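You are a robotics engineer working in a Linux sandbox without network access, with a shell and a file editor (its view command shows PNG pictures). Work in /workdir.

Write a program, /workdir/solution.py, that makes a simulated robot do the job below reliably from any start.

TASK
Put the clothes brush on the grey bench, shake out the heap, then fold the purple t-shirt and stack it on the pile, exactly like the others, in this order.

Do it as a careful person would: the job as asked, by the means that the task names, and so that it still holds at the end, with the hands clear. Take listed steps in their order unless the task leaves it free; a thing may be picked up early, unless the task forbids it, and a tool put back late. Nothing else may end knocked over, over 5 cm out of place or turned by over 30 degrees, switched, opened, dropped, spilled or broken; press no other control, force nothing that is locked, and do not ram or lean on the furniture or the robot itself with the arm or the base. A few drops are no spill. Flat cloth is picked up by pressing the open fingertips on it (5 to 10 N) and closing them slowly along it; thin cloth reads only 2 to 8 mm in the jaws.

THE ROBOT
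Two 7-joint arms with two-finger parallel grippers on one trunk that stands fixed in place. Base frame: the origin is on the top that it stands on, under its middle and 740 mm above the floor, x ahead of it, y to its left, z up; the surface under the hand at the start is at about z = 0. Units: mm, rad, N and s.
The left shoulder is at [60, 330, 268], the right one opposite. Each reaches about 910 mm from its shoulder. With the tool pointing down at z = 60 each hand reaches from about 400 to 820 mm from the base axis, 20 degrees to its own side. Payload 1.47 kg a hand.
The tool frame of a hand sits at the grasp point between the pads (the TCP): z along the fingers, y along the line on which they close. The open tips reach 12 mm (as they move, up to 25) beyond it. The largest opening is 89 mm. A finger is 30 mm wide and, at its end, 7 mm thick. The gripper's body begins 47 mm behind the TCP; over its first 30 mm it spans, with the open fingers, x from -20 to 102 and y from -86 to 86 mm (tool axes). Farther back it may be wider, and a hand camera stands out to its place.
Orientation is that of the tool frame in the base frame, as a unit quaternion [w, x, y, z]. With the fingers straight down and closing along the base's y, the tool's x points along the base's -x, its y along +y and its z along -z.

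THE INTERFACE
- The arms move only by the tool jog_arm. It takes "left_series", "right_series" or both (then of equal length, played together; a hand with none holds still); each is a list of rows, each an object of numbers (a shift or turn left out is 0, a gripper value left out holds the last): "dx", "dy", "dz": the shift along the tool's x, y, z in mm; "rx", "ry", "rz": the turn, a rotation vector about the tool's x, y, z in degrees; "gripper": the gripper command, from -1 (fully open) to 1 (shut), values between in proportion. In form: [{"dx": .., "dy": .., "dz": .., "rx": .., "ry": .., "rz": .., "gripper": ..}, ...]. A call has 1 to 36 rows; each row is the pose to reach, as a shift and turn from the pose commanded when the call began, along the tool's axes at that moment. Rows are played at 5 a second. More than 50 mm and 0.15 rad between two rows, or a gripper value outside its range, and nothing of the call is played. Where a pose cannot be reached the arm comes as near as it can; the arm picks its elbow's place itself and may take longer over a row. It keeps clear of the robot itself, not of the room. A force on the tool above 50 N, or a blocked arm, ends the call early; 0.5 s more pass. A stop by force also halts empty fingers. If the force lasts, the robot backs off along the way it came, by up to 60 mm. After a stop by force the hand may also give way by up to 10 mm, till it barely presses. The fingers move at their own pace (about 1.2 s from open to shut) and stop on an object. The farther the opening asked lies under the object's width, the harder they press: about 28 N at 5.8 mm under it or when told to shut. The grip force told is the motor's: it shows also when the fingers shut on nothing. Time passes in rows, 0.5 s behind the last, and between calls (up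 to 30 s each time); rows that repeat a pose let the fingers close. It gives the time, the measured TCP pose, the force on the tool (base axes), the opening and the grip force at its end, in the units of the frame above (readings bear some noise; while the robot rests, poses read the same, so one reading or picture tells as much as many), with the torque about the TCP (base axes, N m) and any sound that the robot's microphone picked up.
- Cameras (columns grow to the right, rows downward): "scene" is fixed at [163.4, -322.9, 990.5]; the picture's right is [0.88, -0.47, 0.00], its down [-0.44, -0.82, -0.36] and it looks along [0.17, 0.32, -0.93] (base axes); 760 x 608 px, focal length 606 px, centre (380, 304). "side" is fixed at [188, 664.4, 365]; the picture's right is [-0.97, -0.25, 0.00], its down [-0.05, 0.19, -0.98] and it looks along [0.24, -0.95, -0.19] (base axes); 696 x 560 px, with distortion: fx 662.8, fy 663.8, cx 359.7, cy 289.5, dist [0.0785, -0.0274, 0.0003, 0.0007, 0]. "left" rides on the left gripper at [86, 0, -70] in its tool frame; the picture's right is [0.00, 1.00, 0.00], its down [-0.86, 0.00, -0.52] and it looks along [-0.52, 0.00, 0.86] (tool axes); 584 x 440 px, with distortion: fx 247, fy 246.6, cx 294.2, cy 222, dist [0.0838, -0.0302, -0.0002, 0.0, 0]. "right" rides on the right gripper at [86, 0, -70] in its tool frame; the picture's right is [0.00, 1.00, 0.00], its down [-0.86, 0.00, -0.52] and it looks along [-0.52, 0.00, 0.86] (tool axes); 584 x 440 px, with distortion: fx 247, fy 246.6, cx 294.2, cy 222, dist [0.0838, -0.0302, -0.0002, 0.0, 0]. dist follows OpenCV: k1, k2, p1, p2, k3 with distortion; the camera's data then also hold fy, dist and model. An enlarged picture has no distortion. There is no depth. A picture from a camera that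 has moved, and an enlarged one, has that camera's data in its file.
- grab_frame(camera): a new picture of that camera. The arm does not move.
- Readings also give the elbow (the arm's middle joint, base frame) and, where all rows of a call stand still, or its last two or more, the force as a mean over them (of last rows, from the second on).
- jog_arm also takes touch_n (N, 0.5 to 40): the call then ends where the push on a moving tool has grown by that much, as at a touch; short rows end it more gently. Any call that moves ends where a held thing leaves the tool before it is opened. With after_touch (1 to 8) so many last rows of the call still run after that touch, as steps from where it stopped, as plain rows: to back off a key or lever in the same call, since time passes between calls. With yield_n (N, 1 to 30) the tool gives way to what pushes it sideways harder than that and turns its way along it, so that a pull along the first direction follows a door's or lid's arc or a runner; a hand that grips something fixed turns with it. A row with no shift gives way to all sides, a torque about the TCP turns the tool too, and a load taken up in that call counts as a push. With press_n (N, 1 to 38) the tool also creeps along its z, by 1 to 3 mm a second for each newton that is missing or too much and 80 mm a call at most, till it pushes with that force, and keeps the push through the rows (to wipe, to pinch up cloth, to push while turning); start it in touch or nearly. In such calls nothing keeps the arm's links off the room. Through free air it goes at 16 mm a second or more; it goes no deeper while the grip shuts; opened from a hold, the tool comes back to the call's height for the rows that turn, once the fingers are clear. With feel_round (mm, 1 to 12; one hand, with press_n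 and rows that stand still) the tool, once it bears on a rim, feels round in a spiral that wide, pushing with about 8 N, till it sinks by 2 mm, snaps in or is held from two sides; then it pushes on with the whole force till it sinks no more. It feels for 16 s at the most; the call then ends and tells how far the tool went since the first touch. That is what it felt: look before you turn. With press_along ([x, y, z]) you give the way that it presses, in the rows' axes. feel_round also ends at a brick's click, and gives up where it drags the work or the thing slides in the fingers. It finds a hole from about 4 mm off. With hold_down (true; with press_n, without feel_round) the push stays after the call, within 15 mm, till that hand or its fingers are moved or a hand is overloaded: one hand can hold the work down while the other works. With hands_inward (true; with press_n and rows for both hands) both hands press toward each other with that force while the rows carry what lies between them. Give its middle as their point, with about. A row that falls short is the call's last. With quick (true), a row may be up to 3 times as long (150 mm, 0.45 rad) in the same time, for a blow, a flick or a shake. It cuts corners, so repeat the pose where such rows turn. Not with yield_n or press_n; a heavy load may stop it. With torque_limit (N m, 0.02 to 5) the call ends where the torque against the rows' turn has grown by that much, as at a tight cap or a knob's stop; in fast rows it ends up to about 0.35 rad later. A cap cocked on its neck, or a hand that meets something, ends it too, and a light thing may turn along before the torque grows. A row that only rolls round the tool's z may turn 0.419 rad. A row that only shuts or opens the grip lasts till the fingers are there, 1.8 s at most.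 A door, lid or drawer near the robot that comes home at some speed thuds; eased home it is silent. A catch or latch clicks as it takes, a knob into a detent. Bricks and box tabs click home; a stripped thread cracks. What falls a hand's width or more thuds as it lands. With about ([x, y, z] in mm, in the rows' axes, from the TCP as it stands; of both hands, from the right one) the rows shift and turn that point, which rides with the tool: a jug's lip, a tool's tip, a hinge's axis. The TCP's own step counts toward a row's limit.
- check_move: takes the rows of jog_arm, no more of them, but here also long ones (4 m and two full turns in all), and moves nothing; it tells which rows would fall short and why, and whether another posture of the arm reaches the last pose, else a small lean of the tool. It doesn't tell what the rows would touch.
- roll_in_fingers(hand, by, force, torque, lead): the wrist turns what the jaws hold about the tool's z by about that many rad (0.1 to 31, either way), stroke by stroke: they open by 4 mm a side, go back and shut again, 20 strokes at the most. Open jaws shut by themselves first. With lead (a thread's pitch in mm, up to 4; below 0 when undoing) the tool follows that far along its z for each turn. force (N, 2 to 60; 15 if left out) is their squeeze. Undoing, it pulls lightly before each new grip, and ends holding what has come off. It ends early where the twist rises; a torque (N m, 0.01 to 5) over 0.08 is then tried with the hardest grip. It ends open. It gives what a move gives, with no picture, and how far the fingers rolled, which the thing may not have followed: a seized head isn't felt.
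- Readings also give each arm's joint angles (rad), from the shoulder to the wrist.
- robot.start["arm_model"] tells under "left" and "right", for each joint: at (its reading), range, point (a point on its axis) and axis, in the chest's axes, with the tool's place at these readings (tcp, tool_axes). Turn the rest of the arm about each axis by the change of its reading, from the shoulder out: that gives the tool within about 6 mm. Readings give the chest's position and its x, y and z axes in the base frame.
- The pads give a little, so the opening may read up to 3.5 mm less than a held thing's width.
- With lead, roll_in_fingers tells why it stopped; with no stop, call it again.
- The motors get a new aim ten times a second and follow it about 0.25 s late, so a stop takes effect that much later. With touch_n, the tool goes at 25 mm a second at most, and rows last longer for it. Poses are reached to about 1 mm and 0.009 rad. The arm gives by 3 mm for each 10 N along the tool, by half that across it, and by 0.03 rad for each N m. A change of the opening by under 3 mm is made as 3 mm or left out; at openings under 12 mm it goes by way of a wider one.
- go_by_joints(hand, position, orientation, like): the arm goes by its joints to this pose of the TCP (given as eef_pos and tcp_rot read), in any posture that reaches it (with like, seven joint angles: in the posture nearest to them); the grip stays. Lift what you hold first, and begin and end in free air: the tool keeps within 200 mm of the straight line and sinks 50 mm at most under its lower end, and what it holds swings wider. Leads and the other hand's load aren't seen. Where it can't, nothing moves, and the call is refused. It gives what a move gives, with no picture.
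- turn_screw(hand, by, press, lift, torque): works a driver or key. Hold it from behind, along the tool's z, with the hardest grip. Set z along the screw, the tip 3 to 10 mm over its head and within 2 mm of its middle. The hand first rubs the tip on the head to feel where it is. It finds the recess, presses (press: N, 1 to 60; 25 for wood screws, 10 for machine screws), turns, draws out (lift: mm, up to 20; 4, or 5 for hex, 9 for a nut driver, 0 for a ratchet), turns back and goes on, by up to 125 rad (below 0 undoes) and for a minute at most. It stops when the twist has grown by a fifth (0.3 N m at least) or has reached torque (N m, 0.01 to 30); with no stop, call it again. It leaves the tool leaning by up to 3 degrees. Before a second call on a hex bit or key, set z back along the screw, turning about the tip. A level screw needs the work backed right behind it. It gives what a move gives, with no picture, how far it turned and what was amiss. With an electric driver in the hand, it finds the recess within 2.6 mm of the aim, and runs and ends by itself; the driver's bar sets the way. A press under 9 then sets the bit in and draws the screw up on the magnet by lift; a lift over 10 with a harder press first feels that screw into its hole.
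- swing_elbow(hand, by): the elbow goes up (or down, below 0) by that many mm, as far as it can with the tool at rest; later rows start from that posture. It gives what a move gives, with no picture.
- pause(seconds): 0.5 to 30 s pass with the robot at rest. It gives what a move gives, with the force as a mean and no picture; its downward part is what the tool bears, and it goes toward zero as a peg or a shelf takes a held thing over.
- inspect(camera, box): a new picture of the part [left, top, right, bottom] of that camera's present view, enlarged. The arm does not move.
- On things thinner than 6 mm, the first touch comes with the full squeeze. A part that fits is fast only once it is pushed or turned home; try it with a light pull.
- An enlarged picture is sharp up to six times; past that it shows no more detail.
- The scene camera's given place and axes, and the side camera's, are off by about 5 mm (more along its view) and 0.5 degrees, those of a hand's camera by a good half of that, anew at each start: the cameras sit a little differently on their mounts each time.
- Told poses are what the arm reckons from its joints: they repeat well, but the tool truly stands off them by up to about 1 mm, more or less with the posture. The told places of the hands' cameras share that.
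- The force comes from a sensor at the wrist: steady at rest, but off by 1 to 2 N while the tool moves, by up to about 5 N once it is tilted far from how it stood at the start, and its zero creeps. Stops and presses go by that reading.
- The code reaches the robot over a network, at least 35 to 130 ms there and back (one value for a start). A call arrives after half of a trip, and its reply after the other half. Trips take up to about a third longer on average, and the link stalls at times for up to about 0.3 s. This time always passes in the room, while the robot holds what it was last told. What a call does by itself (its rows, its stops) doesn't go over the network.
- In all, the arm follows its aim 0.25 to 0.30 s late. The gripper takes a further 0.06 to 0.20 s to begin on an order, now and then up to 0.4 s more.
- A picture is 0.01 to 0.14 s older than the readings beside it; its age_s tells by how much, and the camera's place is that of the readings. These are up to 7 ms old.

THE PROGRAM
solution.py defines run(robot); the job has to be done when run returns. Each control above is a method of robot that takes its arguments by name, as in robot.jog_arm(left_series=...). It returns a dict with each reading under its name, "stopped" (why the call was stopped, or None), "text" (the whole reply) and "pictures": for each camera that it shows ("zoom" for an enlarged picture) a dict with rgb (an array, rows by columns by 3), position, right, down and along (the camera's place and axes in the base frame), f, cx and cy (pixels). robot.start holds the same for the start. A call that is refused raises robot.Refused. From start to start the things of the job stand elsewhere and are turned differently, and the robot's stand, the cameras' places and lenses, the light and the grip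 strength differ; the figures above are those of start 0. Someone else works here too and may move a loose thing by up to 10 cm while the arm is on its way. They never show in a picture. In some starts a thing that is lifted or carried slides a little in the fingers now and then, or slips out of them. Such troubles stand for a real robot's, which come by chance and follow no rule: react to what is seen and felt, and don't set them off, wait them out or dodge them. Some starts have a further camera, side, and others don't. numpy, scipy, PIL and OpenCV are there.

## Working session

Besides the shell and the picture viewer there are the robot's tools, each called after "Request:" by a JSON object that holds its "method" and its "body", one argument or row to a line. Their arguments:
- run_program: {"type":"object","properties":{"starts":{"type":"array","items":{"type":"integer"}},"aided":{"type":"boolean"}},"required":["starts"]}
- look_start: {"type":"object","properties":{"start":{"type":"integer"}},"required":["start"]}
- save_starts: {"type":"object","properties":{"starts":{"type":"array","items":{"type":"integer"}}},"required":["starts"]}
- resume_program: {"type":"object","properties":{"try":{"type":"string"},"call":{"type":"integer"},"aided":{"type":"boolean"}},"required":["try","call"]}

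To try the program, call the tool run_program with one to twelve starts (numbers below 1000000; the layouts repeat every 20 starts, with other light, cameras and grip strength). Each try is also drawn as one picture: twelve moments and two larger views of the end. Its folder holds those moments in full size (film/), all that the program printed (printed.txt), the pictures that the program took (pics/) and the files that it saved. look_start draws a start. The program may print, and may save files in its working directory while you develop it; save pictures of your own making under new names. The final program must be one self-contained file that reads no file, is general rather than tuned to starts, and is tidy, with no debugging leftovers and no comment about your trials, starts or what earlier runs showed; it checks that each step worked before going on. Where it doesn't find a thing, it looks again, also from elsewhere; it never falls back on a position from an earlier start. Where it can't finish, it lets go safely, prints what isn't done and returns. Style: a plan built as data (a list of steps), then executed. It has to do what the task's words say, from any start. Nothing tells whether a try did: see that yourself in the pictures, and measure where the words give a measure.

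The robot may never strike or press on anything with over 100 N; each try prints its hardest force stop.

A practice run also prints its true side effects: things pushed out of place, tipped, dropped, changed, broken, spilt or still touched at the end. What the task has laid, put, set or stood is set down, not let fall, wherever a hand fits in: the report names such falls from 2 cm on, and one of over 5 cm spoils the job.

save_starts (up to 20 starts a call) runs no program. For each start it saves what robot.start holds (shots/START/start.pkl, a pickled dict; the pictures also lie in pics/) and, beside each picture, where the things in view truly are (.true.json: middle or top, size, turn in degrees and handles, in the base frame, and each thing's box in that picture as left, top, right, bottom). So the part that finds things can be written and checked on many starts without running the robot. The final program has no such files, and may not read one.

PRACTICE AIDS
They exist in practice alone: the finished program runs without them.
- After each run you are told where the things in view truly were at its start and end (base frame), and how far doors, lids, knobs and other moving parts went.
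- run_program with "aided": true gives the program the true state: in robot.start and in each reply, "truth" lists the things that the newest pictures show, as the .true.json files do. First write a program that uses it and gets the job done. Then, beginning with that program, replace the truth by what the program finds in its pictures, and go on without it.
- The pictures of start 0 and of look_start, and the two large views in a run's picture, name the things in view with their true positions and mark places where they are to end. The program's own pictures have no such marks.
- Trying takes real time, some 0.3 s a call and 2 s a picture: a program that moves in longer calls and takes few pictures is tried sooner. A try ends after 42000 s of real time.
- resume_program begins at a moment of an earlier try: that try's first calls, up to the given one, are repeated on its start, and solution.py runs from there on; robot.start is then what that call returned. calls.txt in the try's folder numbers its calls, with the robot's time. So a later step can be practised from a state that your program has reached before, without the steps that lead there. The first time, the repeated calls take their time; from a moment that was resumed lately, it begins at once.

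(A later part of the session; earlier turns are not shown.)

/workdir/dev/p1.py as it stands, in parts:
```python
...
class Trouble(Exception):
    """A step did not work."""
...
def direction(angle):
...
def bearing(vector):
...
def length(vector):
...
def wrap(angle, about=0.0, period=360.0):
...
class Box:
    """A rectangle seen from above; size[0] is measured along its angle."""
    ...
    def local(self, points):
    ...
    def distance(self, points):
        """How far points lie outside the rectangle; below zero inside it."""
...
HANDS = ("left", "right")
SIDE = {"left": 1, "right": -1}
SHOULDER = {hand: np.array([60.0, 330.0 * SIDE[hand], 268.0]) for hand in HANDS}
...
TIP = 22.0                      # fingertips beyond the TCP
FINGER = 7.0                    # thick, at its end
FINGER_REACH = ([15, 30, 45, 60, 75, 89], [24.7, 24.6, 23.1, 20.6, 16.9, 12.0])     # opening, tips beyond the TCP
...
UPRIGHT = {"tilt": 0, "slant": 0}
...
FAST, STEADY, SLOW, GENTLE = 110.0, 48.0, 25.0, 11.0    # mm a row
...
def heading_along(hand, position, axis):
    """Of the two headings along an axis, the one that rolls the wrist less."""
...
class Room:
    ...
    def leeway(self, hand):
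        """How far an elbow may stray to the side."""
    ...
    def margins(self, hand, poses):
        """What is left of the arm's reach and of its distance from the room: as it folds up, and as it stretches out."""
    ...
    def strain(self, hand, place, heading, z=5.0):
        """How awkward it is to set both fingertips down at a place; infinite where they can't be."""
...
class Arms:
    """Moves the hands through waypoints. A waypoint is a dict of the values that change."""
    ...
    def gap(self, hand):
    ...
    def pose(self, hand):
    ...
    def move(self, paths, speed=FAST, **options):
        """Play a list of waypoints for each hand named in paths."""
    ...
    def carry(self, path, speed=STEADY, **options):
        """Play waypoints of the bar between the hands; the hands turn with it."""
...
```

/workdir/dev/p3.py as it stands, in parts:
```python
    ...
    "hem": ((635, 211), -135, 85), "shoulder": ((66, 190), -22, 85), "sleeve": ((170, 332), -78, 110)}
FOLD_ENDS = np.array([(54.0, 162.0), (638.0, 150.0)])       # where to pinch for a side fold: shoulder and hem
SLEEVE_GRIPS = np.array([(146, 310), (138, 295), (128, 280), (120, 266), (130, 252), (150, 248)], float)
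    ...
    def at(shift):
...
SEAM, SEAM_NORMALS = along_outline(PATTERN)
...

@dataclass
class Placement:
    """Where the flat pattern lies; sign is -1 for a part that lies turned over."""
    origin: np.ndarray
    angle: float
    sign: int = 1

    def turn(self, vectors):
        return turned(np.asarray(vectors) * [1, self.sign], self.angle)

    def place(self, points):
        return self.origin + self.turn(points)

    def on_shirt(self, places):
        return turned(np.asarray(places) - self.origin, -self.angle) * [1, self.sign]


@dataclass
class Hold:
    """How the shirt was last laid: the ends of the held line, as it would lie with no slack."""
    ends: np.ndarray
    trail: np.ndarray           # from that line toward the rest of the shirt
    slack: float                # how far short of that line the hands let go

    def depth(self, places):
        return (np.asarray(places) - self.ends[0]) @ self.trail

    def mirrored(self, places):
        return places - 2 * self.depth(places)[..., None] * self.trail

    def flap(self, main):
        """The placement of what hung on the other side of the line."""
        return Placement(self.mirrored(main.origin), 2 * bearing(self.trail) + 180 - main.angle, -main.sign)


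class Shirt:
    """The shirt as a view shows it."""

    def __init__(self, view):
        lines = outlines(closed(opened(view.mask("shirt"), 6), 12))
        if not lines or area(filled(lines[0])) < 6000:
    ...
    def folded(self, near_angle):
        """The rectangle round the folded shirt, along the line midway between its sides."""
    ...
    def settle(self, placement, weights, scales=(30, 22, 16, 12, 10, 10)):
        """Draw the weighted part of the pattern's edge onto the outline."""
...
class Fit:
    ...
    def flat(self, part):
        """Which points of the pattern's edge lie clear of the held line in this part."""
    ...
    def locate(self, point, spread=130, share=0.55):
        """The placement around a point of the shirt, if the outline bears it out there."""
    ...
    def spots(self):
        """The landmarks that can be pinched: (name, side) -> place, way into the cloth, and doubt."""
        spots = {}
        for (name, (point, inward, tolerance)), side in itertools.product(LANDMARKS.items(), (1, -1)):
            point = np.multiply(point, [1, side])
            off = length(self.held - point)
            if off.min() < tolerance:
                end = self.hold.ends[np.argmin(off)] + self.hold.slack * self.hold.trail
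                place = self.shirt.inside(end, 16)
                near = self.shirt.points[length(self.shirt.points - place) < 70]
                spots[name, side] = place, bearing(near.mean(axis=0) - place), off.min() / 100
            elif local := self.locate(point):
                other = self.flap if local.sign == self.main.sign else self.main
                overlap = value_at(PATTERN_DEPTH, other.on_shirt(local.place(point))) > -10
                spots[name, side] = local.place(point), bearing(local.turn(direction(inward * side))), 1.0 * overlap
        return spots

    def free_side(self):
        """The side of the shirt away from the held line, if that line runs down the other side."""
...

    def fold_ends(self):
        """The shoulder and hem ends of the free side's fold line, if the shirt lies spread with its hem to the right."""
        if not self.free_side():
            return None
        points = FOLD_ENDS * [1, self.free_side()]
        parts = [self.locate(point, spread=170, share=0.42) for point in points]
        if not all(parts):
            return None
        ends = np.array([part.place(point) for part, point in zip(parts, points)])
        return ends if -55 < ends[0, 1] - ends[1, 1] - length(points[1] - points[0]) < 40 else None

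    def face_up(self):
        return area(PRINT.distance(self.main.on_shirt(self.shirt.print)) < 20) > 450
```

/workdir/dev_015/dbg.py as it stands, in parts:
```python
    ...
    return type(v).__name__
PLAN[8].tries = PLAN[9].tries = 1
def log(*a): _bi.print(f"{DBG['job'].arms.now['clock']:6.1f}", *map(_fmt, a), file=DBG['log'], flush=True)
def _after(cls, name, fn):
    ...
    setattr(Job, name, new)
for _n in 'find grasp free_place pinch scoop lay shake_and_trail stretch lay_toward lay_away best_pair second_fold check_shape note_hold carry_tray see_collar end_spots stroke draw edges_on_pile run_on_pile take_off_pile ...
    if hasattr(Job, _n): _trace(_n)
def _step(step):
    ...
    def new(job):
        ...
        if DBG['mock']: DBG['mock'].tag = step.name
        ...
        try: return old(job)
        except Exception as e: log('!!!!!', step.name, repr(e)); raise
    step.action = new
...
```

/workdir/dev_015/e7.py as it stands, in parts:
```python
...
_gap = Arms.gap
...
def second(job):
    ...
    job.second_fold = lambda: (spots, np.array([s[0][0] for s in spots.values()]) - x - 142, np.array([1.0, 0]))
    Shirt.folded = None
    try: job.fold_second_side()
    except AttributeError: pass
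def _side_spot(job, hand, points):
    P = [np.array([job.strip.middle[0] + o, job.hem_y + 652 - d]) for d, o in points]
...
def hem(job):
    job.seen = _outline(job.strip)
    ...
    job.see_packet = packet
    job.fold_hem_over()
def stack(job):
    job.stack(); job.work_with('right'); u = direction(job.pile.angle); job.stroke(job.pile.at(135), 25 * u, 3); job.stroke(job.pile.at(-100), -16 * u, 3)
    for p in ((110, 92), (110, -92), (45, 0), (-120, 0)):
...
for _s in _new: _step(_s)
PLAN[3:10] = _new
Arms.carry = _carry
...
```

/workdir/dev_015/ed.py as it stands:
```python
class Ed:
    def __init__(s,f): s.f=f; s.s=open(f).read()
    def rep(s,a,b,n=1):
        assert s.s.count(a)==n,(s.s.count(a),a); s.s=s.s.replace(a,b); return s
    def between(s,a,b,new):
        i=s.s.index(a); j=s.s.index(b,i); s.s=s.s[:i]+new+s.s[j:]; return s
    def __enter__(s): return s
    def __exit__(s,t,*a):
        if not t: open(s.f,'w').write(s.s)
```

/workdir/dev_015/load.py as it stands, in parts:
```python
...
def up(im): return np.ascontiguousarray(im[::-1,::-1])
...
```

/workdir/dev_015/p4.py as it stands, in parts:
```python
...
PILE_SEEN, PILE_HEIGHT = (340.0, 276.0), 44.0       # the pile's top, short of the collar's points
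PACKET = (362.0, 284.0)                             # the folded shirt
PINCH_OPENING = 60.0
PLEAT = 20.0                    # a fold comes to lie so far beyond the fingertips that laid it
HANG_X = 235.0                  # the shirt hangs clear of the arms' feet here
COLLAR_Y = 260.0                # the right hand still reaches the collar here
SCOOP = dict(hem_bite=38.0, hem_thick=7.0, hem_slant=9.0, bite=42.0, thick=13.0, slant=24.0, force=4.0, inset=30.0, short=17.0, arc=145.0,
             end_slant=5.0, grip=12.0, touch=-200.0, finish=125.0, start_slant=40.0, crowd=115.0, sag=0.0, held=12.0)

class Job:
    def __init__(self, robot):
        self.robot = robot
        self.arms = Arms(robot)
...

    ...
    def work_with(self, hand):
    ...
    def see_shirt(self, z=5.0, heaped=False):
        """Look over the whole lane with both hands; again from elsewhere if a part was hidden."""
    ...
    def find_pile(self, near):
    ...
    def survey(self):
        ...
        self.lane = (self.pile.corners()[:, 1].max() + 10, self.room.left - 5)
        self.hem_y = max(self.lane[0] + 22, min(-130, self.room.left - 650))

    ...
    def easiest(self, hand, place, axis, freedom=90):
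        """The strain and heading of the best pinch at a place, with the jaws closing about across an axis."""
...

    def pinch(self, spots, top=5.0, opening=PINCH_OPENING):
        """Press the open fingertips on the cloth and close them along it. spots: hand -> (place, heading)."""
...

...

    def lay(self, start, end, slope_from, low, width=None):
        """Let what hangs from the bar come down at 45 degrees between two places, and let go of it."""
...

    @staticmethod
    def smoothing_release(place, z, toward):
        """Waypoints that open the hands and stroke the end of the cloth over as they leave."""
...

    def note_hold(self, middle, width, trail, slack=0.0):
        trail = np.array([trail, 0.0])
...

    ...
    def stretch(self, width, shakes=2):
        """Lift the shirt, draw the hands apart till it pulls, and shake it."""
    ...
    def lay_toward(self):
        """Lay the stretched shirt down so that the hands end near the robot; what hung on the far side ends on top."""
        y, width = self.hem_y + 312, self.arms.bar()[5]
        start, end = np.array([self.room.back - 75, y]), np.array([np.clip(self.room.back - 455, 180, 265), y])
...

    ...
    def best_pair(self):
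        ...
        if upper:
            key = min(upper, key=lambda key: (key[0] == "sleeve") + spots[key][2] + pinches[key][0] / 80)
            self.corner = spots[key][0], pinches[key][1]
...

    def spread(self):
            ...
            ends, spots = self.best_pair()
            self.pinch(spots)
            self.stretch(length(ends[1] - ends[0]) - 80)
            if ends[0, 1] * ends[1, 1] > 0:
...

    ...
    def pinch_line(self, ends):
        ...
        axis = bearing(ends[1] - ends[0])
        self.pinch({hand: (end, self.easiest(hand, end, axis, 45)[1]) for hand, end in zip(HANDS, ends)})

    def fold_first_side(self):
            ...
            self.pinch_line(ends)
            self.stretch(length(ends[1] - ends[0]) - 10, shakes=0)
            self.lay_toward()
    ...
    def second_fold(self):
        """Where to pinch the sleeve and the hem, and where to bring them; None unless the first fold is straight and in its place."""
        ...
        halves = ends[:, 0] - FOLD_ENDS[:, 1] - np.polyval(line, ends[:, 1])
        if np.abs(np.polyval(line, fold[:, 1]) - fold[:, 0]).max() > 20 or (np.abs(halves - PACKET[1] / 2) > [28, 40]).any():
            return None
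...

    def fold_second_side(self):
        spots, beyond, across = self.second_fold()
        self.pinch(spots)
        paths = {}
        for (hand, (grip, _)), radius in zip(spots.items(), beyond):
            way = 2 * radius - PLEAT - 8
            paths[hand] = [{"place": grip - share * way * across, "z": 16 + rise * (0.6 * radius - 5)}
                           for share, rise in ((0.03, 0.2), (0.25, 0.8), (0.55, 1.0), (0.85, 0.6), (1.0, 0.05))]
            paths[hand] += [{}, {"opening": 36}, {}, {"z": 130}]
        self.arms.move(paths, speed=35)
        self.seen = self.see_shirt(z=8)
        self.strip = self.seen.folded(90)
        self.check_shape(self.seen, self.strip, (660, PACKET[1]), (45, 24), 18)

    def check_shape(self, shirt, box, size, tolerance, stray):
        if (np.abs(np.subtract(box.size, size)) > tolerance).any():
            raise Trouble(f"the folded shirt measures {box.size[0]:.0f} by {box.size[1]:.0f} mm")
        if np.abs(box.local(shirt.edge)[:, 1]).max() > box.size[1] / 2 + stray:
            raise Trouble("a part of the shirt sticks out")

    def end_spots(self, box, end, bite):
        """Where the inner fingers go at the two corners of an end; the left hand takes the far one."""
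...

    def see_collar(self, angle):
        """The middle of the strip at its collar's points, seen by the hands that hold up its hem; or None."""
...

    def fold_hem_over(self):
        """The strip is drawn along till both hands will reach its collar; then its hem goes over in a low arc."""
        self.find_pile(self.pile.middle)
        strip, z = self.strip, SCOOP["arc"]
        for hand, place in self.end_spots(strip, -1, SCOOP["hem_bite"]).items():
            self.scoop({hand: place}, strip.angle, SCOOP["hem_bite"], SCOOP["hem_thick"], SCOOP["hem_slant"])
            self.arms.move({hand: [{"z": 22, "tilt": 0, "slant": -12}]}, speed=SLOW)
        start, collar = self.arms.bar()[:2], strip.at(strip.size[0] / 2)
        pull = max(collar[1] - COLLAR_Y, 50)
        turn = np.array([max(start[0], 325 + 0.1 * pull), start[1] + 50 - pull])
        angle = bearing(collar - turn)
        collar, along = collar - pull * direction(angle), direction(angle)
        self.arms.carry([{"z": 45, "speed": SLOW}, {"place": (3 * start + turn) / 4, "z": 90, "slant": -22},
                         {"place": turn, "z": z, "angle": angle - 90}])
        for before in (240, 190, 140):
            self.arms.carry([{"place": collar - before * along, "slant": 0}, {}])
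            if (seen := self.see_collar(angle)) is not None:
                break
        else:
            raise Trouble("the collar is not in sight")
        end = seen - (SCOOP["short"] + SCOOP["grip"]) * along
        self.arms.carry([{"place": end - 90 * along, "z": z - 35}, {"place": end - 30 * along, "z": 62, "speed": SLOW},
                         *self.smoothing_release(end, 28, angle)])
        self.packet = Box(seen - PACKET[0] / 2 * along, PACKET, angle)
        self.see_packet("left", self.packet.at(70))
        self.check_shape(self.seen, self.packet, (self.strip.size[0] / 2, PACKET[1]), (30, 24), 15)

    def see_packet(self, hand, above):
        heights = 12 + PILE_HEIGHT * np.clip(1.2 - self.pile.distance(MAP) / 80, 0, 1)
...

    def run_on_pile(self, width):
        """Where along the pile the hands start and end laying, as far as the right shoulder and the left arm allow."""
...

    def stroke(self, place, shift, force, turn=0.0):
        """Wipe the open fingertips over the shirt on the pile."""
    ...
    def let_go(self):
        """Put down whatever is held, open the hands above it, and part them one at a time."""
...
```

```bash
cd /workdir/dev; cat > /tmp/e.py <<'EOF'
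from ed import Ed
with Ed('p3.py') as e:
    e.rep("FOLD_ENDS = np.array([(54.0, 162.0), (638.0, 150.0)])", "FOLD_ENDS = np.array([(49.0, 148.0), (638.0, 150.0)])")
    e.rep("""                spots[name, side] = local.place(point), bearing(local.turn(direction(inward * side))), 1.0 * overlap
""", """                around = self.flat(local) * (length(SEAM - point) < 160)
                astray = np.average(self.shirt.gaps(local)[0] > 15, weights=around + 1e-9)
                spots[name, side] = local.place(point), bearing(local.turn(direction(inward * side))), overlap + 3 * astray
""")
    e.between("    def fold_ends(self):", "    def face_up(self):", '''    def neck(self):
        return self.shirt.settle(self.main, self.flat(self.main) * np.exp(-(length(SEAM) / 60) ** 2 / 2)).origin

    def fold_ends(self):
        """The shoulder and hem ends of the free side's fold line, if the shirt lies spread with its hem to the right."""
        side = self.free_side()
        if not side:
            return None
        points = FOLD_ENDS * [1, side]
        parts = [self.locate(point, spread=170, share=0.42) for point in points]
        if not all(parts):
            return None
        ends = np.array([part.place(point) for part, point in zip(parts, points)])
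        from_neck = (ends[0] - self.neck()) @ self.main.turn([0, side])
        ends[0] += np.clip(FOLD_ENDS[0, 1] - from_neck, -25, 55) * parts[0].turn([0.37, side])
        return ends if -55 < ends[0, 1] - ends[1, 1] - length(points[1] - points[0]) < 40 else None

''')
with Ed('p4.py') as e:
    e.between("SCOOP = dict(", "\n\nclass Job", '''HEM_BITE = 38.0                 # so much of the hem goes between the fingers
TUNE = dict(short=95.0, hem_in=32.0, inset=18.0, thick=9.0, touch=-200.0, fold=-191.0, sweep=55.0, rise=8.0, sleeve=120.0)
''')
    e.rep("self.hem_y = max(self.lane[0] + 22, min(-130, self.room.left - 650))", "self.hem_y = max(self.lane[0] + 45, min(-130, self.room.left - 650))")
    e.rep("y, width = self.hem_y + 312, self.arms.bar()[5]", "y, width = self.hem_y + 320, self.arms.bar()[5]")
    e.between("    def pinch(self, spots", "    def lay(self, start", '''    def descend(self, heights):
        """Lower the hands onto the cloth; near the pile's edge so slowly that a finger may meet it."""
        wary = any(abs(self.pile.distance(self.arms.pose(hand)[:2])) < 75 and z < PILE_HEIGHT for hand, z in heights.items())
        self.arms.move({hand: [{"z": max(z, (PILE_HEIGHT + 14) * wary)}] for hand, z in heights.items()}, speed=STEADY)
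        if wary and self.arms.move({hand: [{"z": z}] for hand, z in heights.items()}, speed=5, touch_n=12):
            raise Trouble("a finger met the pile")

    def pinch(self, spots, top=5.0, opening=PINCH_OPENING):
        """Press the open fingertips on the cloth and close them along it. spots: hand -> (place, heading)."""
        if any(self.room.strain(hand, *spot) == math.inf for hand, spot in spots.items()):
            raise Trouble("the place to pinch is out of reach")
        self.arms.move({hand: [{"place": place, "z": top + 130, "heading": heading, **UPRIGHT, "opening": opening}]
                        for hand, (place, heading) in spots.items()})
        self.descend(dict.fromkeys(spots, top + 4))
        self.arms.move({hand: [{}, {"opening": 0}, {}] for hand in spots}, speed=STEADY, press_n=6)
        self.check_caught(spots)

    def pinch_through(self, spots):
        """Pinch front and back together; a hand that got only one of them tries again, nearer to the other hand."""
        self.pinch(spots)
        middle, again = np.mean([place for place, _ in spots.values()], axis=0), {}
        for hand, (place, heading) in spots.items():
            nearer = place + 18 * direction(bearing(middle - place))
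            if self.arms.gap(hand) < TWO_LAYERS and self.room.strain(hand, nearer, heading) < math.inf:
                again[hand] = nearer, heading
        if again:
            self.arms.move(dict.fromkeys(again, [{"z": 9, "opening": PINCH_OPENING}]), speed=STEADY)
            self.pinch(again)

    def check_caught(self, hands):
        if not all(1.2 < self.arms.gap(hand) < 24 for hand in hands):
            raise Trouble("the fingers did not shut on the cloth")
        self.arms.holding |= set(hands)

    def scoop_path(self, hand, place, inward, opening, step):
        """The inner finger rests on the cloth at a place, while the outer one slides up to it, lower by a step."""
        gaps = np.array([*np.arange(opening, 15.0, -6.0), 8.0])
        beyond = np.interp(gaps, *FINGER_REACH) - TIP
        heading = wrap(inward - 90, 0, 180)
        for steepest, tilt in itertools.product((16, 8), sorted(range(-30, 31, 2), key=abs)):
            slant = np.minimum(np.arcsin(np.minimum(step / (gaps + FINGER), 1)), math.radians(steepest))
            back = gaps / 2 * np.cos(slant) + beyond * np.sin(slant)
            z = (gaps / 2 + FINGER) * np.sin(slant) + beyond * np.cos(slant) + abs(tilt) / 4
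            poses = np.column_stack([place - np.outer(back, direction(inward)), z, np.tile([heading, 0, tilt], (len(gaps), 1)),
                                     np.sign(wrap(inward - heading)) * np.degrees(slant), gaps * (gaps > 15)])
            if np.min(self.room.margins(hand, poses)) >= 0:
                return [{name: pose[index] for name, index in Arms.POSE.items()} for pose in poses]
        raise Trouble("the place to scoop is out of reach")

    def scoop(self, spots, *how):
        """Take all the layers of the folded shirt; a plain pinch would get only the top ones."""
        paths = {hand: self.scoop_path(hand, place, *how) for hand, place in spots.items()}
        self.arms.move({hand: [{**path[0], "z": 135}] for hand, path in paths.items()})
        self.descend({hand: path[0]["z"] + 6 for hand, path in paths.items()})
        self.arms.move({hand: [{}] * 6 for hand in paths}, speed=STEADY, press_n=6)
        raised = {hand: min(self.arms.pose(hand)[2] - path[0]["z"], 3) for hand, path in paths.items()}
        for ease in (0, 3, 6):
            rest = {hand: [{**point, "z": point["z"] + raised[hand] + ease} for point in path[1:] if point["opening"] <= self.arms.gap(hand)]
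                    for hand, path in paths.items()}
            if not self.arms.move({hand: [*path, {}, {}] for hand, path in rest.items()}, speed=STEADY, touch_n=22):
                break
        self.check_caught(spots)

''')
    e.between("    @staticmethod\n    def smoothing_release", "    def note_hold", "")
    e.rep("PINCH_OPENING = 60.0\n", "PINCH_OPENING, TWO_LAYERS = 60.0, 3.35              # the jaws before a pinch, and on front and back of the shirt\n")
    e.rep("""key=lambda key: (key[0] == "sleeve") + spots""", """key=lambda key: 1.5 * (key[0] != "sleeve") + spots""")
    e.rep("""            self.pinch(spots)
            self.stretch(length(ends[1] - ends[0]) - 80)""", """            self.pinch_through(spots)
            self.stretch(length(ends[1] - ends[0]) - 90)""")
    e.rep("self.pinch({hand: (end, self.easiest(hand, end, axis, 45)[1])", "self.pinch_through({hand: (end, self.easiest(hand, end, axis, 45)[1])")
    e.rep("self.stretch(length(ends[1] - ends[0]) - 10, shakes=0)", "self.stretch(self.arms.bar()[5] - 10, shakes=0)")
    e.rep("> [28, 40]).any()", "> [19, 40]).any()")
    e.between("    def fold_second_side(self):", "    def check_shape(", '''    def fold_second_side(self):
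        """The sleeve flops back over the fingers that carry it, so they brush it inward as they leave."""
        spots, beyond, across = self.second_fold()
        self.pinch_through(spots)
        paths = {}
        for (hand, (grip, _)), radius, brush in zip(spots.items(), beyond, (TUNE["sleeve"], 20)):
            way, start = 2 * radius - PLEAT - 8, self.arms.pose(hand)[:2]
            start += ((grip - start) @ across) * across
            paths[hand] = [{"place": start - share * way * across, "z": 16 + rise * (0.6 * radius - 5)}
                           for share, rise in ((0.03, 0.2), (0.25, 0.8), (0.55, 1.0), (0.85, 0.6), (1.0, 0.05))]
            paths[hand] += [{}, {"opening": 40}, {"z": 26}, {"place": np.maximum(start - (way + brush) * across, [225, -1000])}, {"z": 130}]
        self.arms.move(paths, speed=35)

    def check_strip(self):
        self.seen = self.see_shirt(z=8)
        self.strip = self.seen.folded(90)
        self.check_shape(self.seen, self.strip, (675, PACKET[1]), (40, 24), 18)

''')
    e.between("    def end_spots(self", "    def see_collar(", '''    def within_sides(self, box, along, inset):
        """For each hand how far across the folded shirt it grips; the left one takes the far side."""
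        edge = box.local(self.seen.edge)
        beside = edge[np.abs(edge[:, 0] - along) < 55, 1]
        return {hand: np.median(beside[SIDE[hand] * beside < 0]) + SIDE[hand] * inset for hand in HANDS}

    def take_hem(self):
        self.find_pile(self.pile.middle)
        strip, edge = self.strip, self.strip.local(self.seen.edge)
        for hand, across in self.within_sides(strip, 85 - strip.size[0] / 2, 30).items():
            place = strip.at(edge[np.argsort(np.abs(edge[:, 1] - across) + 1000 * (edge[:, 0] > 0))[:3], 0].min() + HEM_BITE, across)
            self.scoop({hand: place}, strip.angle, HEM_BITE + 20, 7.0)
            self.arms.move({hand: [{"z": 22, "tilt": 0, "slant": -12}]}, speed=SLOW)

''')
    e.between("    def fold_hem_over(self):", "    def see_packet(", '''    def fold_hem_over(self):
        """The strip is drawn along till both hands will reach its collar; then its hem goes over in a low arc."""
        strip, z = self.strip, 145.0
        start, collar = self.arms.bar()[:2], strip.at(strip.size[0] / 2)
        pull = max(collar[1] - COLLAR_Y, 50)
        turn = np.array([max(start[0], 325 + 0.1 * pull), start[1] + 50 - pull])
        angle = bearing(collar - turn)
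        collar, along = collar - pull * direction(angle), direction(angle)
        self.arms.carry([{"z": 45, "speed": SLOW}, {"place": (3 * start + turn) / 4, "z": 90, "slant": -22},
                         {"place": turn, "z": z, "angle": angle - 90}])
        for before in (270, 225, 180):
            self.arms.carry([{"place": collar - before * along, "slant": 0}, {}])
            if (seen := self.see_collar(angle)) is not None:
                break
        else:
            raise Trouble("the collar is not in sight")
        end = seen - (TUNE["short"] + HEM_BITE - 3) * along
        self.arms.carry([{"place": end - 80 * along, "z": z - 35}, {"place": end - 30 * along, "z": 62, "speed": SLOW},
                         {"place": end, "z": 28, "speed": SLOW}, {}, {"opening": 30}, {},
                         {"place": end + 30 * along, "z": 46, "speed": SLOW}, {"z": 130}])
        self.packet = Box(seen - PACKET[0] / 2 * along, PACKET, angle)

    def check_packet(self):
        self.see_packet("left", self.packet.at(70))
        self.check_shape(self.seen, self.packet, (PACKET[0] + 10, PACKET[1]), (25, 24), 15)

''')
    e.between("    def run_on_pile(self, width):", "    def stroke(", '''    def take_packet(self):
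        """Each hand takes a pleat of a side that includes the edge of the hem."""
        self.find_pile(self.pile.middle)
        packet = self.packet
        along = packet.size[0] / 2 - TUNE["short"] - TUNE["hem_in"]
        spots = {hand: packet.at(along, across) for hand, across in self.within_sides(packet, along - 20, TUNE["inset"]).items()}
        self.scoop(spots, packet.angle + 180, 86.0, TUNE["thick"])

    def touch_down(self, width):
        """Where along the pile the laying starts: at its near end, as far as the right shoulder allows."""
        for along in np.arange(TUNE["touch"], 0, 2.0):
            tips = np.array([self.pile.at(along, side * width / 2) for side in (1, -1)])
            if length(tips - SHOULDER["right"][:2]).min() > 118 and tips[:, 0].min() > 110:
                break
        return along

    def stack(self):
        """Hung by its open end and laid down away from the robot, the packet turns face up."""
        packet, pile = self.packet, self.pile
        bar, back = self.arms.bar(), -direction(packet.angle)
        hang = packet.size[0] - TUNE["short"] - TUNE["hem_in"]
        lifted = bar[:2] + 0.8 * hang * back + [0.9 * (150 - self.room.leeway("right")), 0]
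        top, low, turn = PILE_HEIGHT + hang + 10, PILE_HEIGHT + 28, pile.angle + 180 - packet.angle
        start, end = self.touch_down(bar[5]), hang + TUNE["fold"]
        turning_place = np.array([min(300, self.room.back - 380), lifted[1]])
        self.stacked = True
        self.arms.carry([{"z": 30, "slant": -12, "speed": SLOW}, {"place": bar[:2] + 50 * back, "z": 100, "slant": 0, "speed": SLOW},
                         {"place": lifted, "z": hang + 40},
                         {"place": (lifted + turning_place) / 2, "z": top + 30, "angle": bar[4] + turn / 2, "slant": 28},
                         {"place": turning_place, "z": PILE_HEIGHT + 335, "angle": bar[4] + turn, "slant": 40},
                         {"place": np.maximum(pile.at(start), [260, -1000])}, {"place": pile.at(start), "speed": SLOW}, {}, {}])
        self.arms.carry([{"z": top + 10, "speed": SLOW}, {"place": pile.at(start + 6), "z": top - 10, "speed": SLOW},
                         {"place": pile.at(start + 95), "z": top - 90, "slant": 25, "speed": 35},
                         {"place": pile.at(end - 35), "z": low + 27, "slant": 5, "speed": 35},
                         {"place": pile.at(end), "z": low, "speed": SLOW}, {},
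                         {"place": pile.at(end + 20), "z": low + TUNE["rise"], "slant": -10, "opening": 56}, {},
                         {"place": pile.at(end + 20 + TUNE["sweep"]), "z": low + 6, "speed": SLOW}, {"z": low + 100, "slant": 0}])

    def brush_over(self, start, end, height):
        """Pass the fingertips just over the shirt on the pile, to turn over what has flopped back."""
        heading = heading_along("right", start, self.pile.angle + 90)
        self.arms.move({"right": [{"place": start, "z": PILE_HEIGHT + 110, "heading": heading, **UPRIGHT, "opening": 26}]})
        self.arms.move({"right": [{"z": PILE_HEIGHT + height}, {"place": end, "speed": SLOW}, {"z": PILE_HEIGHT + 110}]}, speed=STEADY)

''')
    e.s = e.s[:e.s.index("@dataclass\nclass Step")] + '''@dataclass
class Step:
    name: str
    action: callable
    tries: int = 6
    back_to: tuple = ()         # where to go on after its failures, in turn; by default the step is repeated


SHAKE, SPREAD, STRIP, PACK, TRAY = ("shake out the heap", "spread the shirt", "check the folded sides",
                                    "check the folded shirt", "put the tray back")
PLAN = [
    Step("look over the bench", Job.survey, tries=3),
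    Step("put the brush on the bench", Job.put_brush_on_bench),
    Step("make room", Job.park_tray, tries=4),
    Step(SHAKE, Job.shake_out),
    Step(SPREAD, Job.spread, tries=10, back_to=(SHAKE,)),
    Step("fold the first side", Job.fold_first_side, back_to=(SPREAD, SPREAD, SHAKE)),
    Step("fold the second side", Job.fold_second_side, back_to=(SPREAD, SHAKE)),
    Step(STRIP, Job.check_strip, back_to=(SHAKE,)),
    Step("take the hem", Job.take_hem, back_to=(STRIP, STRIP, SHAKE)),
    Step("fold the hem over", Job.fold_hem_over, back_to=(SHAKE,)),
    Step(PACK, Job.check_packet, back_to=(SHAKE,)),
    Step("take the folded shirt", Job.take_packet, back_to=(PACK, PACK, SHAKE)),
    Step("stack it on the pile", Job.stack, back_to=(SHAKE,)),
    Step("square it up", Job.square_up, back_to=(SHAKE,)),
    Step(TRAY, Job.return_tray, tries=3),
    Step("clear the hands", Job.clear_hands, tries=2),
]
PATIENCE = 1700.0               # seconds, after which the shirt is not shaken out anew


def run(robot):
    job = Job(robot)
    names = [step.name for step in PLAN]
    failures = dict.fromkeys(names, 0)
    index = 0
    while index < len(PLAN):
        step = PLAN[index]
        try:
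            step.action(job)
            print(f"done: {step.name}")
            index += 1
        except (Trouble, robot.Refused) as trouble:
            print(f"could not {step.name}: {trouble}")
            if job.room:
                job.let_go()
            again = step.back_to[failures[step.name] % len(step.back_to)] if step.back_to else step.name
            failures[step.name] += 1
            if failures[step.name] < step.tries and (again != SHAKE or job.arms.now["clock"] < PATIENCE):
                index = names.index(again)
            else:
                closing = names.index(TRAY) if job.tray_home and index < names.index(TRAY) else len(PLAN)
                print("not done: " + ", ".join(names[index:closing]))
                index = closing
'''
EOF
PYTHONPATH=. python3 /tmp/e.py && grep -n "SCOOP" p4.py dbg.py e7.py | cut -c1-140; cat load.py
```

```text
dbg.py:119:    SCOOP.update(_VAR.get(int(re.findall(r'\d+', os.getcwd())[-1]) % 20, {}))
e7.py:3:SCOOP.update(short=62., bite=62., thick=9., force=6., held=36., touch=-198., finish=108.)
import sys,glob,time,os,pickle; sys.path.insert(0,'/workdir/dev')
for _f in ('p1','p2','p3','p4'):
    if os.path.exists(f'/workdir/dev/{_f}.py'): exec(compile(open(f'/workdir/dev/{_f}.py').read(),f'/workdir/dev/{_f}.py','exec'))
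import geo
def rgb(v):
    c=np.exp(np.dstack([v.light+v.tint[...,1],v.light,v.light+v.tint[...,0]]))*140*v.seen[...,None]
    return np.clip(c,0,255).astype('u1')
def up(im): return np.ascontiguousarray(im[::-1,::-1])
def line(im,pts,col,close=True): cv2.polylines(im,[to_cells(pts)],close,col,1)
def sheet(ims,cols,scale=1,out='/tmp/m.png'):
    ims=list(ims)+[np.zeros_like(ims[0])]*(-len(ims)%cols)
    m=np.vstack([np.hstack(ims[i:i+cols]) for i in range(0,len(ims),cols)]); cv2.imwrite(out,cv2.resize(m,None,fx=scale,fy=scale,interpolation=cv2.INTER_AREA))
```

```bash
cd /workdir/dev; cat > /tmp/e.py <<'EOF'
from ed import Ed
with Ed('p4.py') as e:
    e.rep("def scoop_path(self, hand, place, inward, opening, step):", "def scoop_path(self, hand, place, inward, opening, step, steepest):")
    e.rep("for steepest, tilt in itertools.product((16, 8), sorted", "for limit, tilt in itertools.product((steepest, steepest / 2), sorted")
    e.rep("""            slant = np.minimum(np.arcsin(np.minimum(step / (gaps + FINGER), 1)), math.radians(steepest))""",
          """            slant = np.minimum(np.arcsin(step / (np.maximum(gaps, 18) + FINGER)), math.radians(limit))""")
    e.rep("+ beyond * np.cos(slant) + abs(tilt) / 4", "+ beyond * np.cos(slant) + abs(tilt) / 4 + 3 * (gaps < 15)")
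    e.rep("""            place = strip.at(edge[np.argsort(np.abs(edge[:, 1] - across) + 1000 * (edge[:, 0] > 0))[:3], 0].min() + HEM_BITE, across)
            self.scoop({hand: place}, strip.angle, HEM_BITE + 20, 7.0)""", """            hem = edge[np.abs(edge[:, 1] - across) < 10, 0].min(initial=30 - strip.size[0] / 2)
            self.scoop({hand: strip.at(hem + HEM_BITE, across)}, strip.angle, HEM_BITE + 20, 7, 9)""")
    e.rep("""86.0, TUNE["thick"])""", """86, TUNE["thick"], 22)""")
    e.rep("for before in (270, 225, 180):", "for before in (245, 205):")
    e.rep("except (Trouble, robot.Refused) as trouble:", "except (Trouble, robot.Refused, ValueError) as trouble:")
with Ed('dbg.py') as e:
    e.rep("SCOOP.update", "TUNE.update")
    e.rep("PLAN[8].tries = PLAN[9].tries = 1\n", "")
    e.rep("end_spots stroke draw edges_on_pile run_on_pile take_off_pile", "within_sides stroke draw brush_over edges_on_pile touch_down take_off_pile")
    e.rep("except Exception as e: log('!!!!!', step.name, repr(e)); raise", "except Exception as e: log('!!!!!', step.name, repr(e), '' if isinstance(e, Trouble) else _tb.format_exc()); raise")
with Ed('e7.py') as e:
    e.rep("SCOOP.update(short=62., bite=62., thick=9., force=6., held=36., touch=-198., finish=108.)\n", "")
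    e.rep("    job.fold_hem_over()\n", "    job.take_hem(); job.fold_hem_over(); job.check_packet()\n")
    e.rep("job.stack(); job.work_with('right');", "job.take_packet(); job.stack(); job.work_with('right'); job.brush_over(job.pile.at(-30), job.pile.at(190), 19);")
    e.rep("PLAN[3:10] = _new", "PLAN[3:14] = _new")
    e.rep("""    Shirt.folded = None
    try: job.fold_second_side()
    except AttributeError: pass
""", "    Arms.gap = lambda self, hand: max(_gap(self, hand), 3.6); job.fold_second_side()\n")
EOF
PYTHONPATH=. python3 /tmp/e.py; cd ..; time sim/dry.sh 0 1 2 3 4 5 6 7 8 9 10 11 12 13 14 15 16 17 18 19; grep -h "< touch_down" /tmp/mk/{0..19}/log.txt | awk '{printf "%s ", $4}'
```

```text
Traceback (most recent call last):
  File "/workdir/sim/mock.py", line 245, in <module>
    kw={a.split('=')[0]:eval(a.split('=')[1]) for a in sys.argv[1:] if '=' in a}; lim=kw.pop('lim',500); pair=kw.pop('pair',0); W=kw.pop('w',284); OFF=kw.pop('off',0); OUT=kw.pop('out',''); SCOOP.update({k:kw.pop(k) for k in list(kw) if k in SCOOP}); DBG['until']={0:None,1:'fold the first side',2:'fold the second side',3:'shake out the heap',4:'fold the hem over',5:'stack the shirt on the pile'}[kw.pop('until',0)]
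                                                                                                                                                                                              ^^^^^
NameError: name 'SCOOP' is not defined
Traceback (most recent call last):
  File "/workdir/sim/mock.py", line 245, in <module>
    kw={a.split('=')[0]:eval(a.split('=')[1]) for a in sys.argv[1:] if '=' in a}; lim=kw.pop('lim',500); pair=kw.pop('pair',0); W=kw.pop('w',284); OFF=kw.pop('off',0); OUT=kw.pop('out',''); SCOOP.update({k:kw.pop(k) for k in list(kw) if k in SCOOP}); DBG['until']={0:None,1:'fold the first side',2:'fold the second side',3:'shake out the heap',4:'fold the hem over',5:'stack the shirt on the pile'}[kw.pop('until',0)]
                                                                                                                                                                                              ^^^^^
NameError: name 'SCOOP' is not defined
Traceback (most recent call last):
  File "/workdir/sim/mock.py", line 245, in <module>
    kw={a.split('=')[0]:eval(a.split('=')[1]) for a in sys.argv[1:] if '=' in a}; lim=kw.pop('lim',500); pair=kw.pop('pair',0); W=kw.pop('w',284); OFF=kw.pop('off',0); OUT=kw.pop('out',''); SCOOP.update({k:kw.pop(k) for k in list(kw) if k in SCOOP}); DBG['until']={0:None,1:'fold the first side',2:'fold the second side',3:'shake out the heap',4:'fold the hem over',5:'stack the shirt on the pile'}[kw.pop('until',0)]
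                                                                                                                                                                                              ^^^^^
NameError: name 'SCOOP' is not defined
Traceback (most recent call last):
  File "/workdir/sim/mock.py", line 245, in <module>
    kw={a.split('=')[0]:eval(a.split('=')[1]) for a in sys.argv[1:] if '=' in a}; lim=kw.pop('lim',500); pair=kw.pop('pair',0); W=kw.pop('w',284); OFF=kw.pop('off',0); OUT=kw.pop('out',''); SCOOP.update({k:kw.pop(k) for k in list(kw) if k in SCOOP}); DBG['until']={0:None,1:'fold the first side',2:'fold the second side',3:'shake out the heap',4:'fold the hem over',5:'stack the shirt on the pile'}[kw.pop('until',0)]
                                                                                                                                                                                              ^^^^^
NameError: name 'SCOOP' is not defined
Traceback (most recent call last):
  File "/workdir/sim/mock.py", line 245, in <module>
    kw={a.split('=')[0]:eval(a.split('=')[1]) for a in sys.argv[1:] if '=' in a}; lim=kw.pop('lim',500); pair=kw.pop('pair',0); W=kw.pop('w',284); OFF=kw.pop('off',0); OUT=kw.pop('out',''); SCOOP.update({k:kw.pop(k) for k in list(kw) if k in SCOOP}); DBG['until']={0:None,1:'fold the first side',2:'fold the second side',3:'shake out the heap',4:'fold the hem over',5:'stack the shirt on the pile'}[kw.pop('until',0)]
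                                                                                                                                                                                              ^^^^^
NameError: name 'SCOOP' is not defined
Traceback (most recent call last):
  File "/workdir/sim/mock.py", line 245, in <module>
    kw={a.split('=')[0]:eval(a.split('=')[1]) for a in sys.argv[1:] if '=' in a}; lim=kw.pop('lim',500); pair=kw.pop('pair',0); W=kw.pop('w',284); OFF=kw.pop('off',0); OUT=kw.pop('out',''); SCOOP.update({k:kw.pop(k) for k in list(kw) if k in SCOOP}); DBG['until']={0:None,1:'fold the first side',2:'fold the second side',3:'shake out the heap',4:'fold the hem over',5:'stack the shirt on the pile'}[kw.pop('until',0)]
                                                                                                                                                                                              ^^^^^
NameError: name 'SCOOP' is not defined
Traceback (most recent call last):
  File "/workdir/sim/mock.py", line 245, in <module>
    kw={a.split('=')[0]:eval(a.split('=')[1]) for a in sys.argv[1:] if '=' in a}; lim=kw.pop('lim',500); pair=kw.pop('pair',0); W=kw.pop('w',284); OFF=kw.pop('off',0); OUT=kw.pop('out',''); SCOOP.update({k:kw.pop(k) for k in list(kw) if k in SCOOP}); DBG['until']={0:None,1:'fold the first side',2:'fold the second side',3:'shake out the heap',4:'fold the hem over',5:'stack the shirt on the pile'}[kw.pop('until',0)]
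                                                                                                                                                                                              ^^^^^
NameError: name 'SCOOP' is not defined
Traceback (most recent call last):
  File "/workdir/sim/mock.py", line 245, in <module>
    kw={a.split('=')[0]:eval(a.split('=')[1]) for a in sys.argv[1:] if '=' in a}; lim=kw.pop('lim',500); pair=kw.pop('pair',0); W=kw.pop('w',284); OFF=kw.pop('off',0); OUT=kw.pop('out',''); SCOOP.update({k:kw.pop(k) for k in list(kw) if k in SCOOP}); DBG['until']={0:None,1:'fold the first side',2:'fold the second side',3:'shake out the heap',4:'fold the hem over',5:'stack the shirt on the pile'}[kw.pop('until',0)]
                                                                                                                                                                                              ^^^^^
NameError: name 'SCOOP' is not defined
Traceback (most recent call last):
  File "/workdir/sim/mock.py", line 245, in <module>
    kw={a.split('=')[0]:eval(a.split('=')[1]) for a in sys.argv[1:] if '=' in a}; lim=kw.pop('lim',500); pair=kw.pop('pair',0); W=kw.pop('w',284); OFF=kw.pop('off',0); OUT=kw.pop('out',''); SCOOP.update({k:kw.pop(k) for k in list(kw) if k in SCOOP}); DBG['until']={0:None,1:'fold the first side',2:'fold the second side',3:'shake out the heap',4:'fold the hem over',5:'stack the shirt on the pile'}[kw.pop('until',0)]
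                                                                                                                                                                                              ^^^^^
NameError: name 'SCOOP' is not defined
Traceback (most recent call last):
  File "/workdir/sim/mock.py", line 245, in <module>
    kw={a.split('=')[0]:eval(a.split('=')[1]) for a in sys.argv[1:] if '=' in a}; lim=kw.pop('lim',500); pair=kw.pop('pair',0); W=kw.pop('w',284); OFF=kw.pop('off',0); OUT=kw.pop('out',''); SCOOP.update({k:kw.pop(k) for k in list(kw) if k in SCOOP}); DBG['until']={0:None,1:'fold the first side',2:'fold the second side',3:'shake out the heap',4:'fold the hem over',5:'stack the shirt on the pile'}[kw.pop('until',0)]
                                                                                                                                                                                              ^^^^^
NameError: name 'SCOOP' is not defined
Traceback (most recent call last):
  File "/workdir/sim/mock.py", line 245, in <module>
    kw={a.split('=')[0]:eval(a.split('=')[1]) for a in sys.argv[1:] if '=' in a}; lim=kw.pop('lim',500); pair=kw.pop('pair',0); W=kw.pop('w',284); OFF=kw.pop('off',0); OUT=kw.pop('out',''); SCOOP.update({k:kw.pop(k) for k in list(kw) if k in SCOOP}); DBG['until']={0:None,1:'fold the first side',2:'fold the second side',3:'shake out the heap',4:'fold the hem over',5:'stack the shirt on the pile'}[kw.pop('until',0)]
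                                                                                                                                                                                              ^^^^^
NameError: name 'SCOOP' is not defined
Traceback (most recent call last):
  File "/workdir/sim/mock.py", line 245, in <module>
    kw={a.split('=')[0]:eval(a.split('=')[1]) for a in sys.argv[1:] if '=' in a}; lim=kw.pop('lim',500); pair=kw.pop('pair',0); W=kw.pop('w',284); OFF=kw.pop('off',0); OUT=kw.pop('out',''); SCOOP.update({k:kw.pop(k) for k in list(kw) if k in SCOOP}); DBG['until']={0:None,1:'fold the first side',2:'fold the second side',3:'shake out the heap',4:'fold the hem over',5:'stack the shirt on the pile'}[kw.pop('until',0)]
                                                                                                                                                                                              ^^^^^
NameError: name 'SCOOP' is not defined
Traceback (most recent call last):
  File "/workdir/sim/mock.py", line 245, in <module>
    kw={a.split('=')[0]:eval(a.split('=')[1]) for a in sys.argv[1:] if '=' in a}; lim=kw.pop('lim',500); pair=kw.pop('pair',0); W=kw.pop('w',284); OFF=kw.pop('off',0); OUT=kw.pop('out',''); SCOOP.update({k:kw.pop(k) for k in list(kw) if k in SCOOP}); DBG['until']={0:None,1:'fold the first side',2:'fold the second side',3:'shake out the heap',4:'fold the hem over',5:'stack the shirt on the pile'}[kw.pop('until',0)]
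                                                                                                                                                                                              ^^^^^
NameError: name 'SCOOP' is not defined
Traceback (most recent call last):
  File "/workdir/sim/mock.py", line 245, in <module>
    kw={a.split('=')[0]:eval(a.split('=')[1]) for a in sys.argv[1:] if '=' in a}; lim=kw.pop('lim',500); pair=kw.pop('pair',0); W=kw.pop('w',284); OFF=kw.pop('off',0); OUT=kw.pop('out',''); SCOOP.update({k:kw.pop(k) for k in list(kw) if k in SCOOP}); DBG['until']={0:None,1:'fold the first side',2:'fold the second side',3:'shake out the heap',4:'fold the hem over',5:'stack the shirt on the pile'}[kw.pop('until',0)]
                                                                                                                                                                                              ^^^^^
NameError: name 'SCOOP' is not defined
Traceback (most recent call last):
  File "/workdir/sim/mock.py", line 245, in <module>
    kw={a.split('=')[0]:eval(a.split('=')[1]) for a in sys.argv[1:] if '=' in a}; lim=kw.pop('lim',500); pair=kw.pop('pair',0); W=kw.pop('w',284); OFF=kw.pop('off',0); OUT=kw.pop('out',''); SCOOP.update({k:kw.pop(k) for k in list(kw) if k in SCOOP}); DBG['until']={0:None,1:'fold the first side',2:'fold the second side',3:'shake out the heap',4:'fold the hem over',5:'stack the shirt on the pile'}[kw.pop('until',0)]
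                                                                                                                                                                                              ^^^^^
NameError: name 'SCOOP' is not defined
Traceback (most recent call last):
  File "/workdir/sim/mock.py", line 245, in <module>
    kw={a.split('=')[0]:eval(a.split('=')[1]) for a in sys.argv[1:] if '=' in a}; lim=kw.pop('lim',500); pair=kw.pop('pair',0); W=kw.pop('w',284); OFF=kw.pop('off',0); OUT=kw.pop('out',''); SCOOP.update({k:kw.pop(k) for k in list(kw) if k in SCOOP}); DBG['until']={0:None,1:'fold the first side',2:'fold the second side',3:'shake out the heap',4:'fold the hem over',5:'stack the shirt on the pile'}[kw.pop('until',0)]
                                                                                                                                                                                              ^^^^^
NameError: name 'SCOOP' is not defined
Traceback (most recent call last):
  File "/workdir/sim/mock.py", line 245, in <module>
    kw={a.split('=')[0]:eval(a.split('=')[1]) for a in sys.argv[1:] if '=' in a}; lim=kw.pop('lim',500); pair=kw.pop('pair',0); W=kw.pop('w',284); OFF=kw.pop('off',0); OUT=kw.pop('out',''); SCOOP.update({k:kw.pop(k) for k in list(kw) if k in SCOOP}); DBG['until']={0:None,1:'fold the first side',2:'fold the second side',3:'shake out the heap',4:'fold the hem over',5:'stack the shirt on the pile'}[kw.pop('until',0)]
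                                                                                                                                                                                              ^^^^^
NameError: name 'SCOOP' is not defined
Traceback (most recent call last):
  File "/workdir/sim/mock.py", line 245, in <module>
    kw={a.split('=')[0]:eval(a.split('=')[1]) for a in sys.argv[1:] if '=' in a}; lim=kw.pop('lim',500); pair=kw.pop('pair',0); W=kw.pop('w',284); OFF=kw.pop('off',0); OUT=kw.pop('out',''); SCOOP.update({k:kw.pop(k) for k in list(kw) if k in SCOOP}); DBG['until']={0:None,1:'fold the first side',2:'fold the second side',3:'shake out the heap',4:'fold the hem over',5:'stack the shirt on the pile'}[kw.pop('until',0)]
                                                                                                                                                                                              ^^^^^
NameError: name 'SCOOP' is not defined
Traceback (most recent call last):
  File "/workdir/sim/mock.py", line 245, in <module>
    kw={a.split('=')[0]:eval(a.split('=')[1]) for a in sys.argv[1:] if '=' in a}; lim=kw.pop('lim',500); pair=kw.pop('pair',0); W=kw.pop('w',284); OFF=kw.pop('off',0); OUT=kw.pop('out',''); SCOOP.update({k:kw.pop(k) for k in list(kw) if k in SCOOP}); DBG['until']={0:None,1:'fold the first side',2:'fold the second side',3:'shake out the heap',4:'fold the hem over',5:'stack the shirt on the pile'}[kw.pop('until',0)]
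                                                                                                                                                                                              ^^^^^
NameError: name 'SCOOP' is not defined
Traceback (most recent call last):
  File "/workdir/sim/mock.py", line 245, in <module>
    kw={a.split('=')[0]:eval(a.split('=')[1]) for a in sys.argv[1:] if '=' in a}; lim=kw.pop('lim',500); pair=kw.pop('pair',0); W=kw.pop('w',284); OFF=kw.pop('off',0); OUT=kw.pop('out',''); SCOOP.update({k:kw.pop(k) for k in list(kw) if k in SCOOP}); DBG['until']={0:None,1:'fold the first side',2:'fold the second side',3:'shake out the heap',4:'fold the hem over',5:'stack the shirt on the pile'}[kw.pop('until',0)]
                                                                                                                                                                                              ^^^^^
NameError: name 'SCOOP' is not defined
 217.3 !!!!! fold the first side Trouble('the first side does not fold')
 317.7 !!!!! draw (-120, 0) Trouble('the place to pinch is out of reach')
 305.4 !!!!! draw (-120, 0) Trouble('the place to pinch is out of reach')
 309.8 !!!!! draw (-120, 0) Trouble('the place to pinch is out of reach')
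 174.1 !!!!! fold the first side Trouble('the shirt does not lie spread')
 315.3 !!!!! draw (-120, 0) Trouble('the place to pinch is out of reach')
real	0m4.688s
user	0m7.874s
sys	0m0.734s
```

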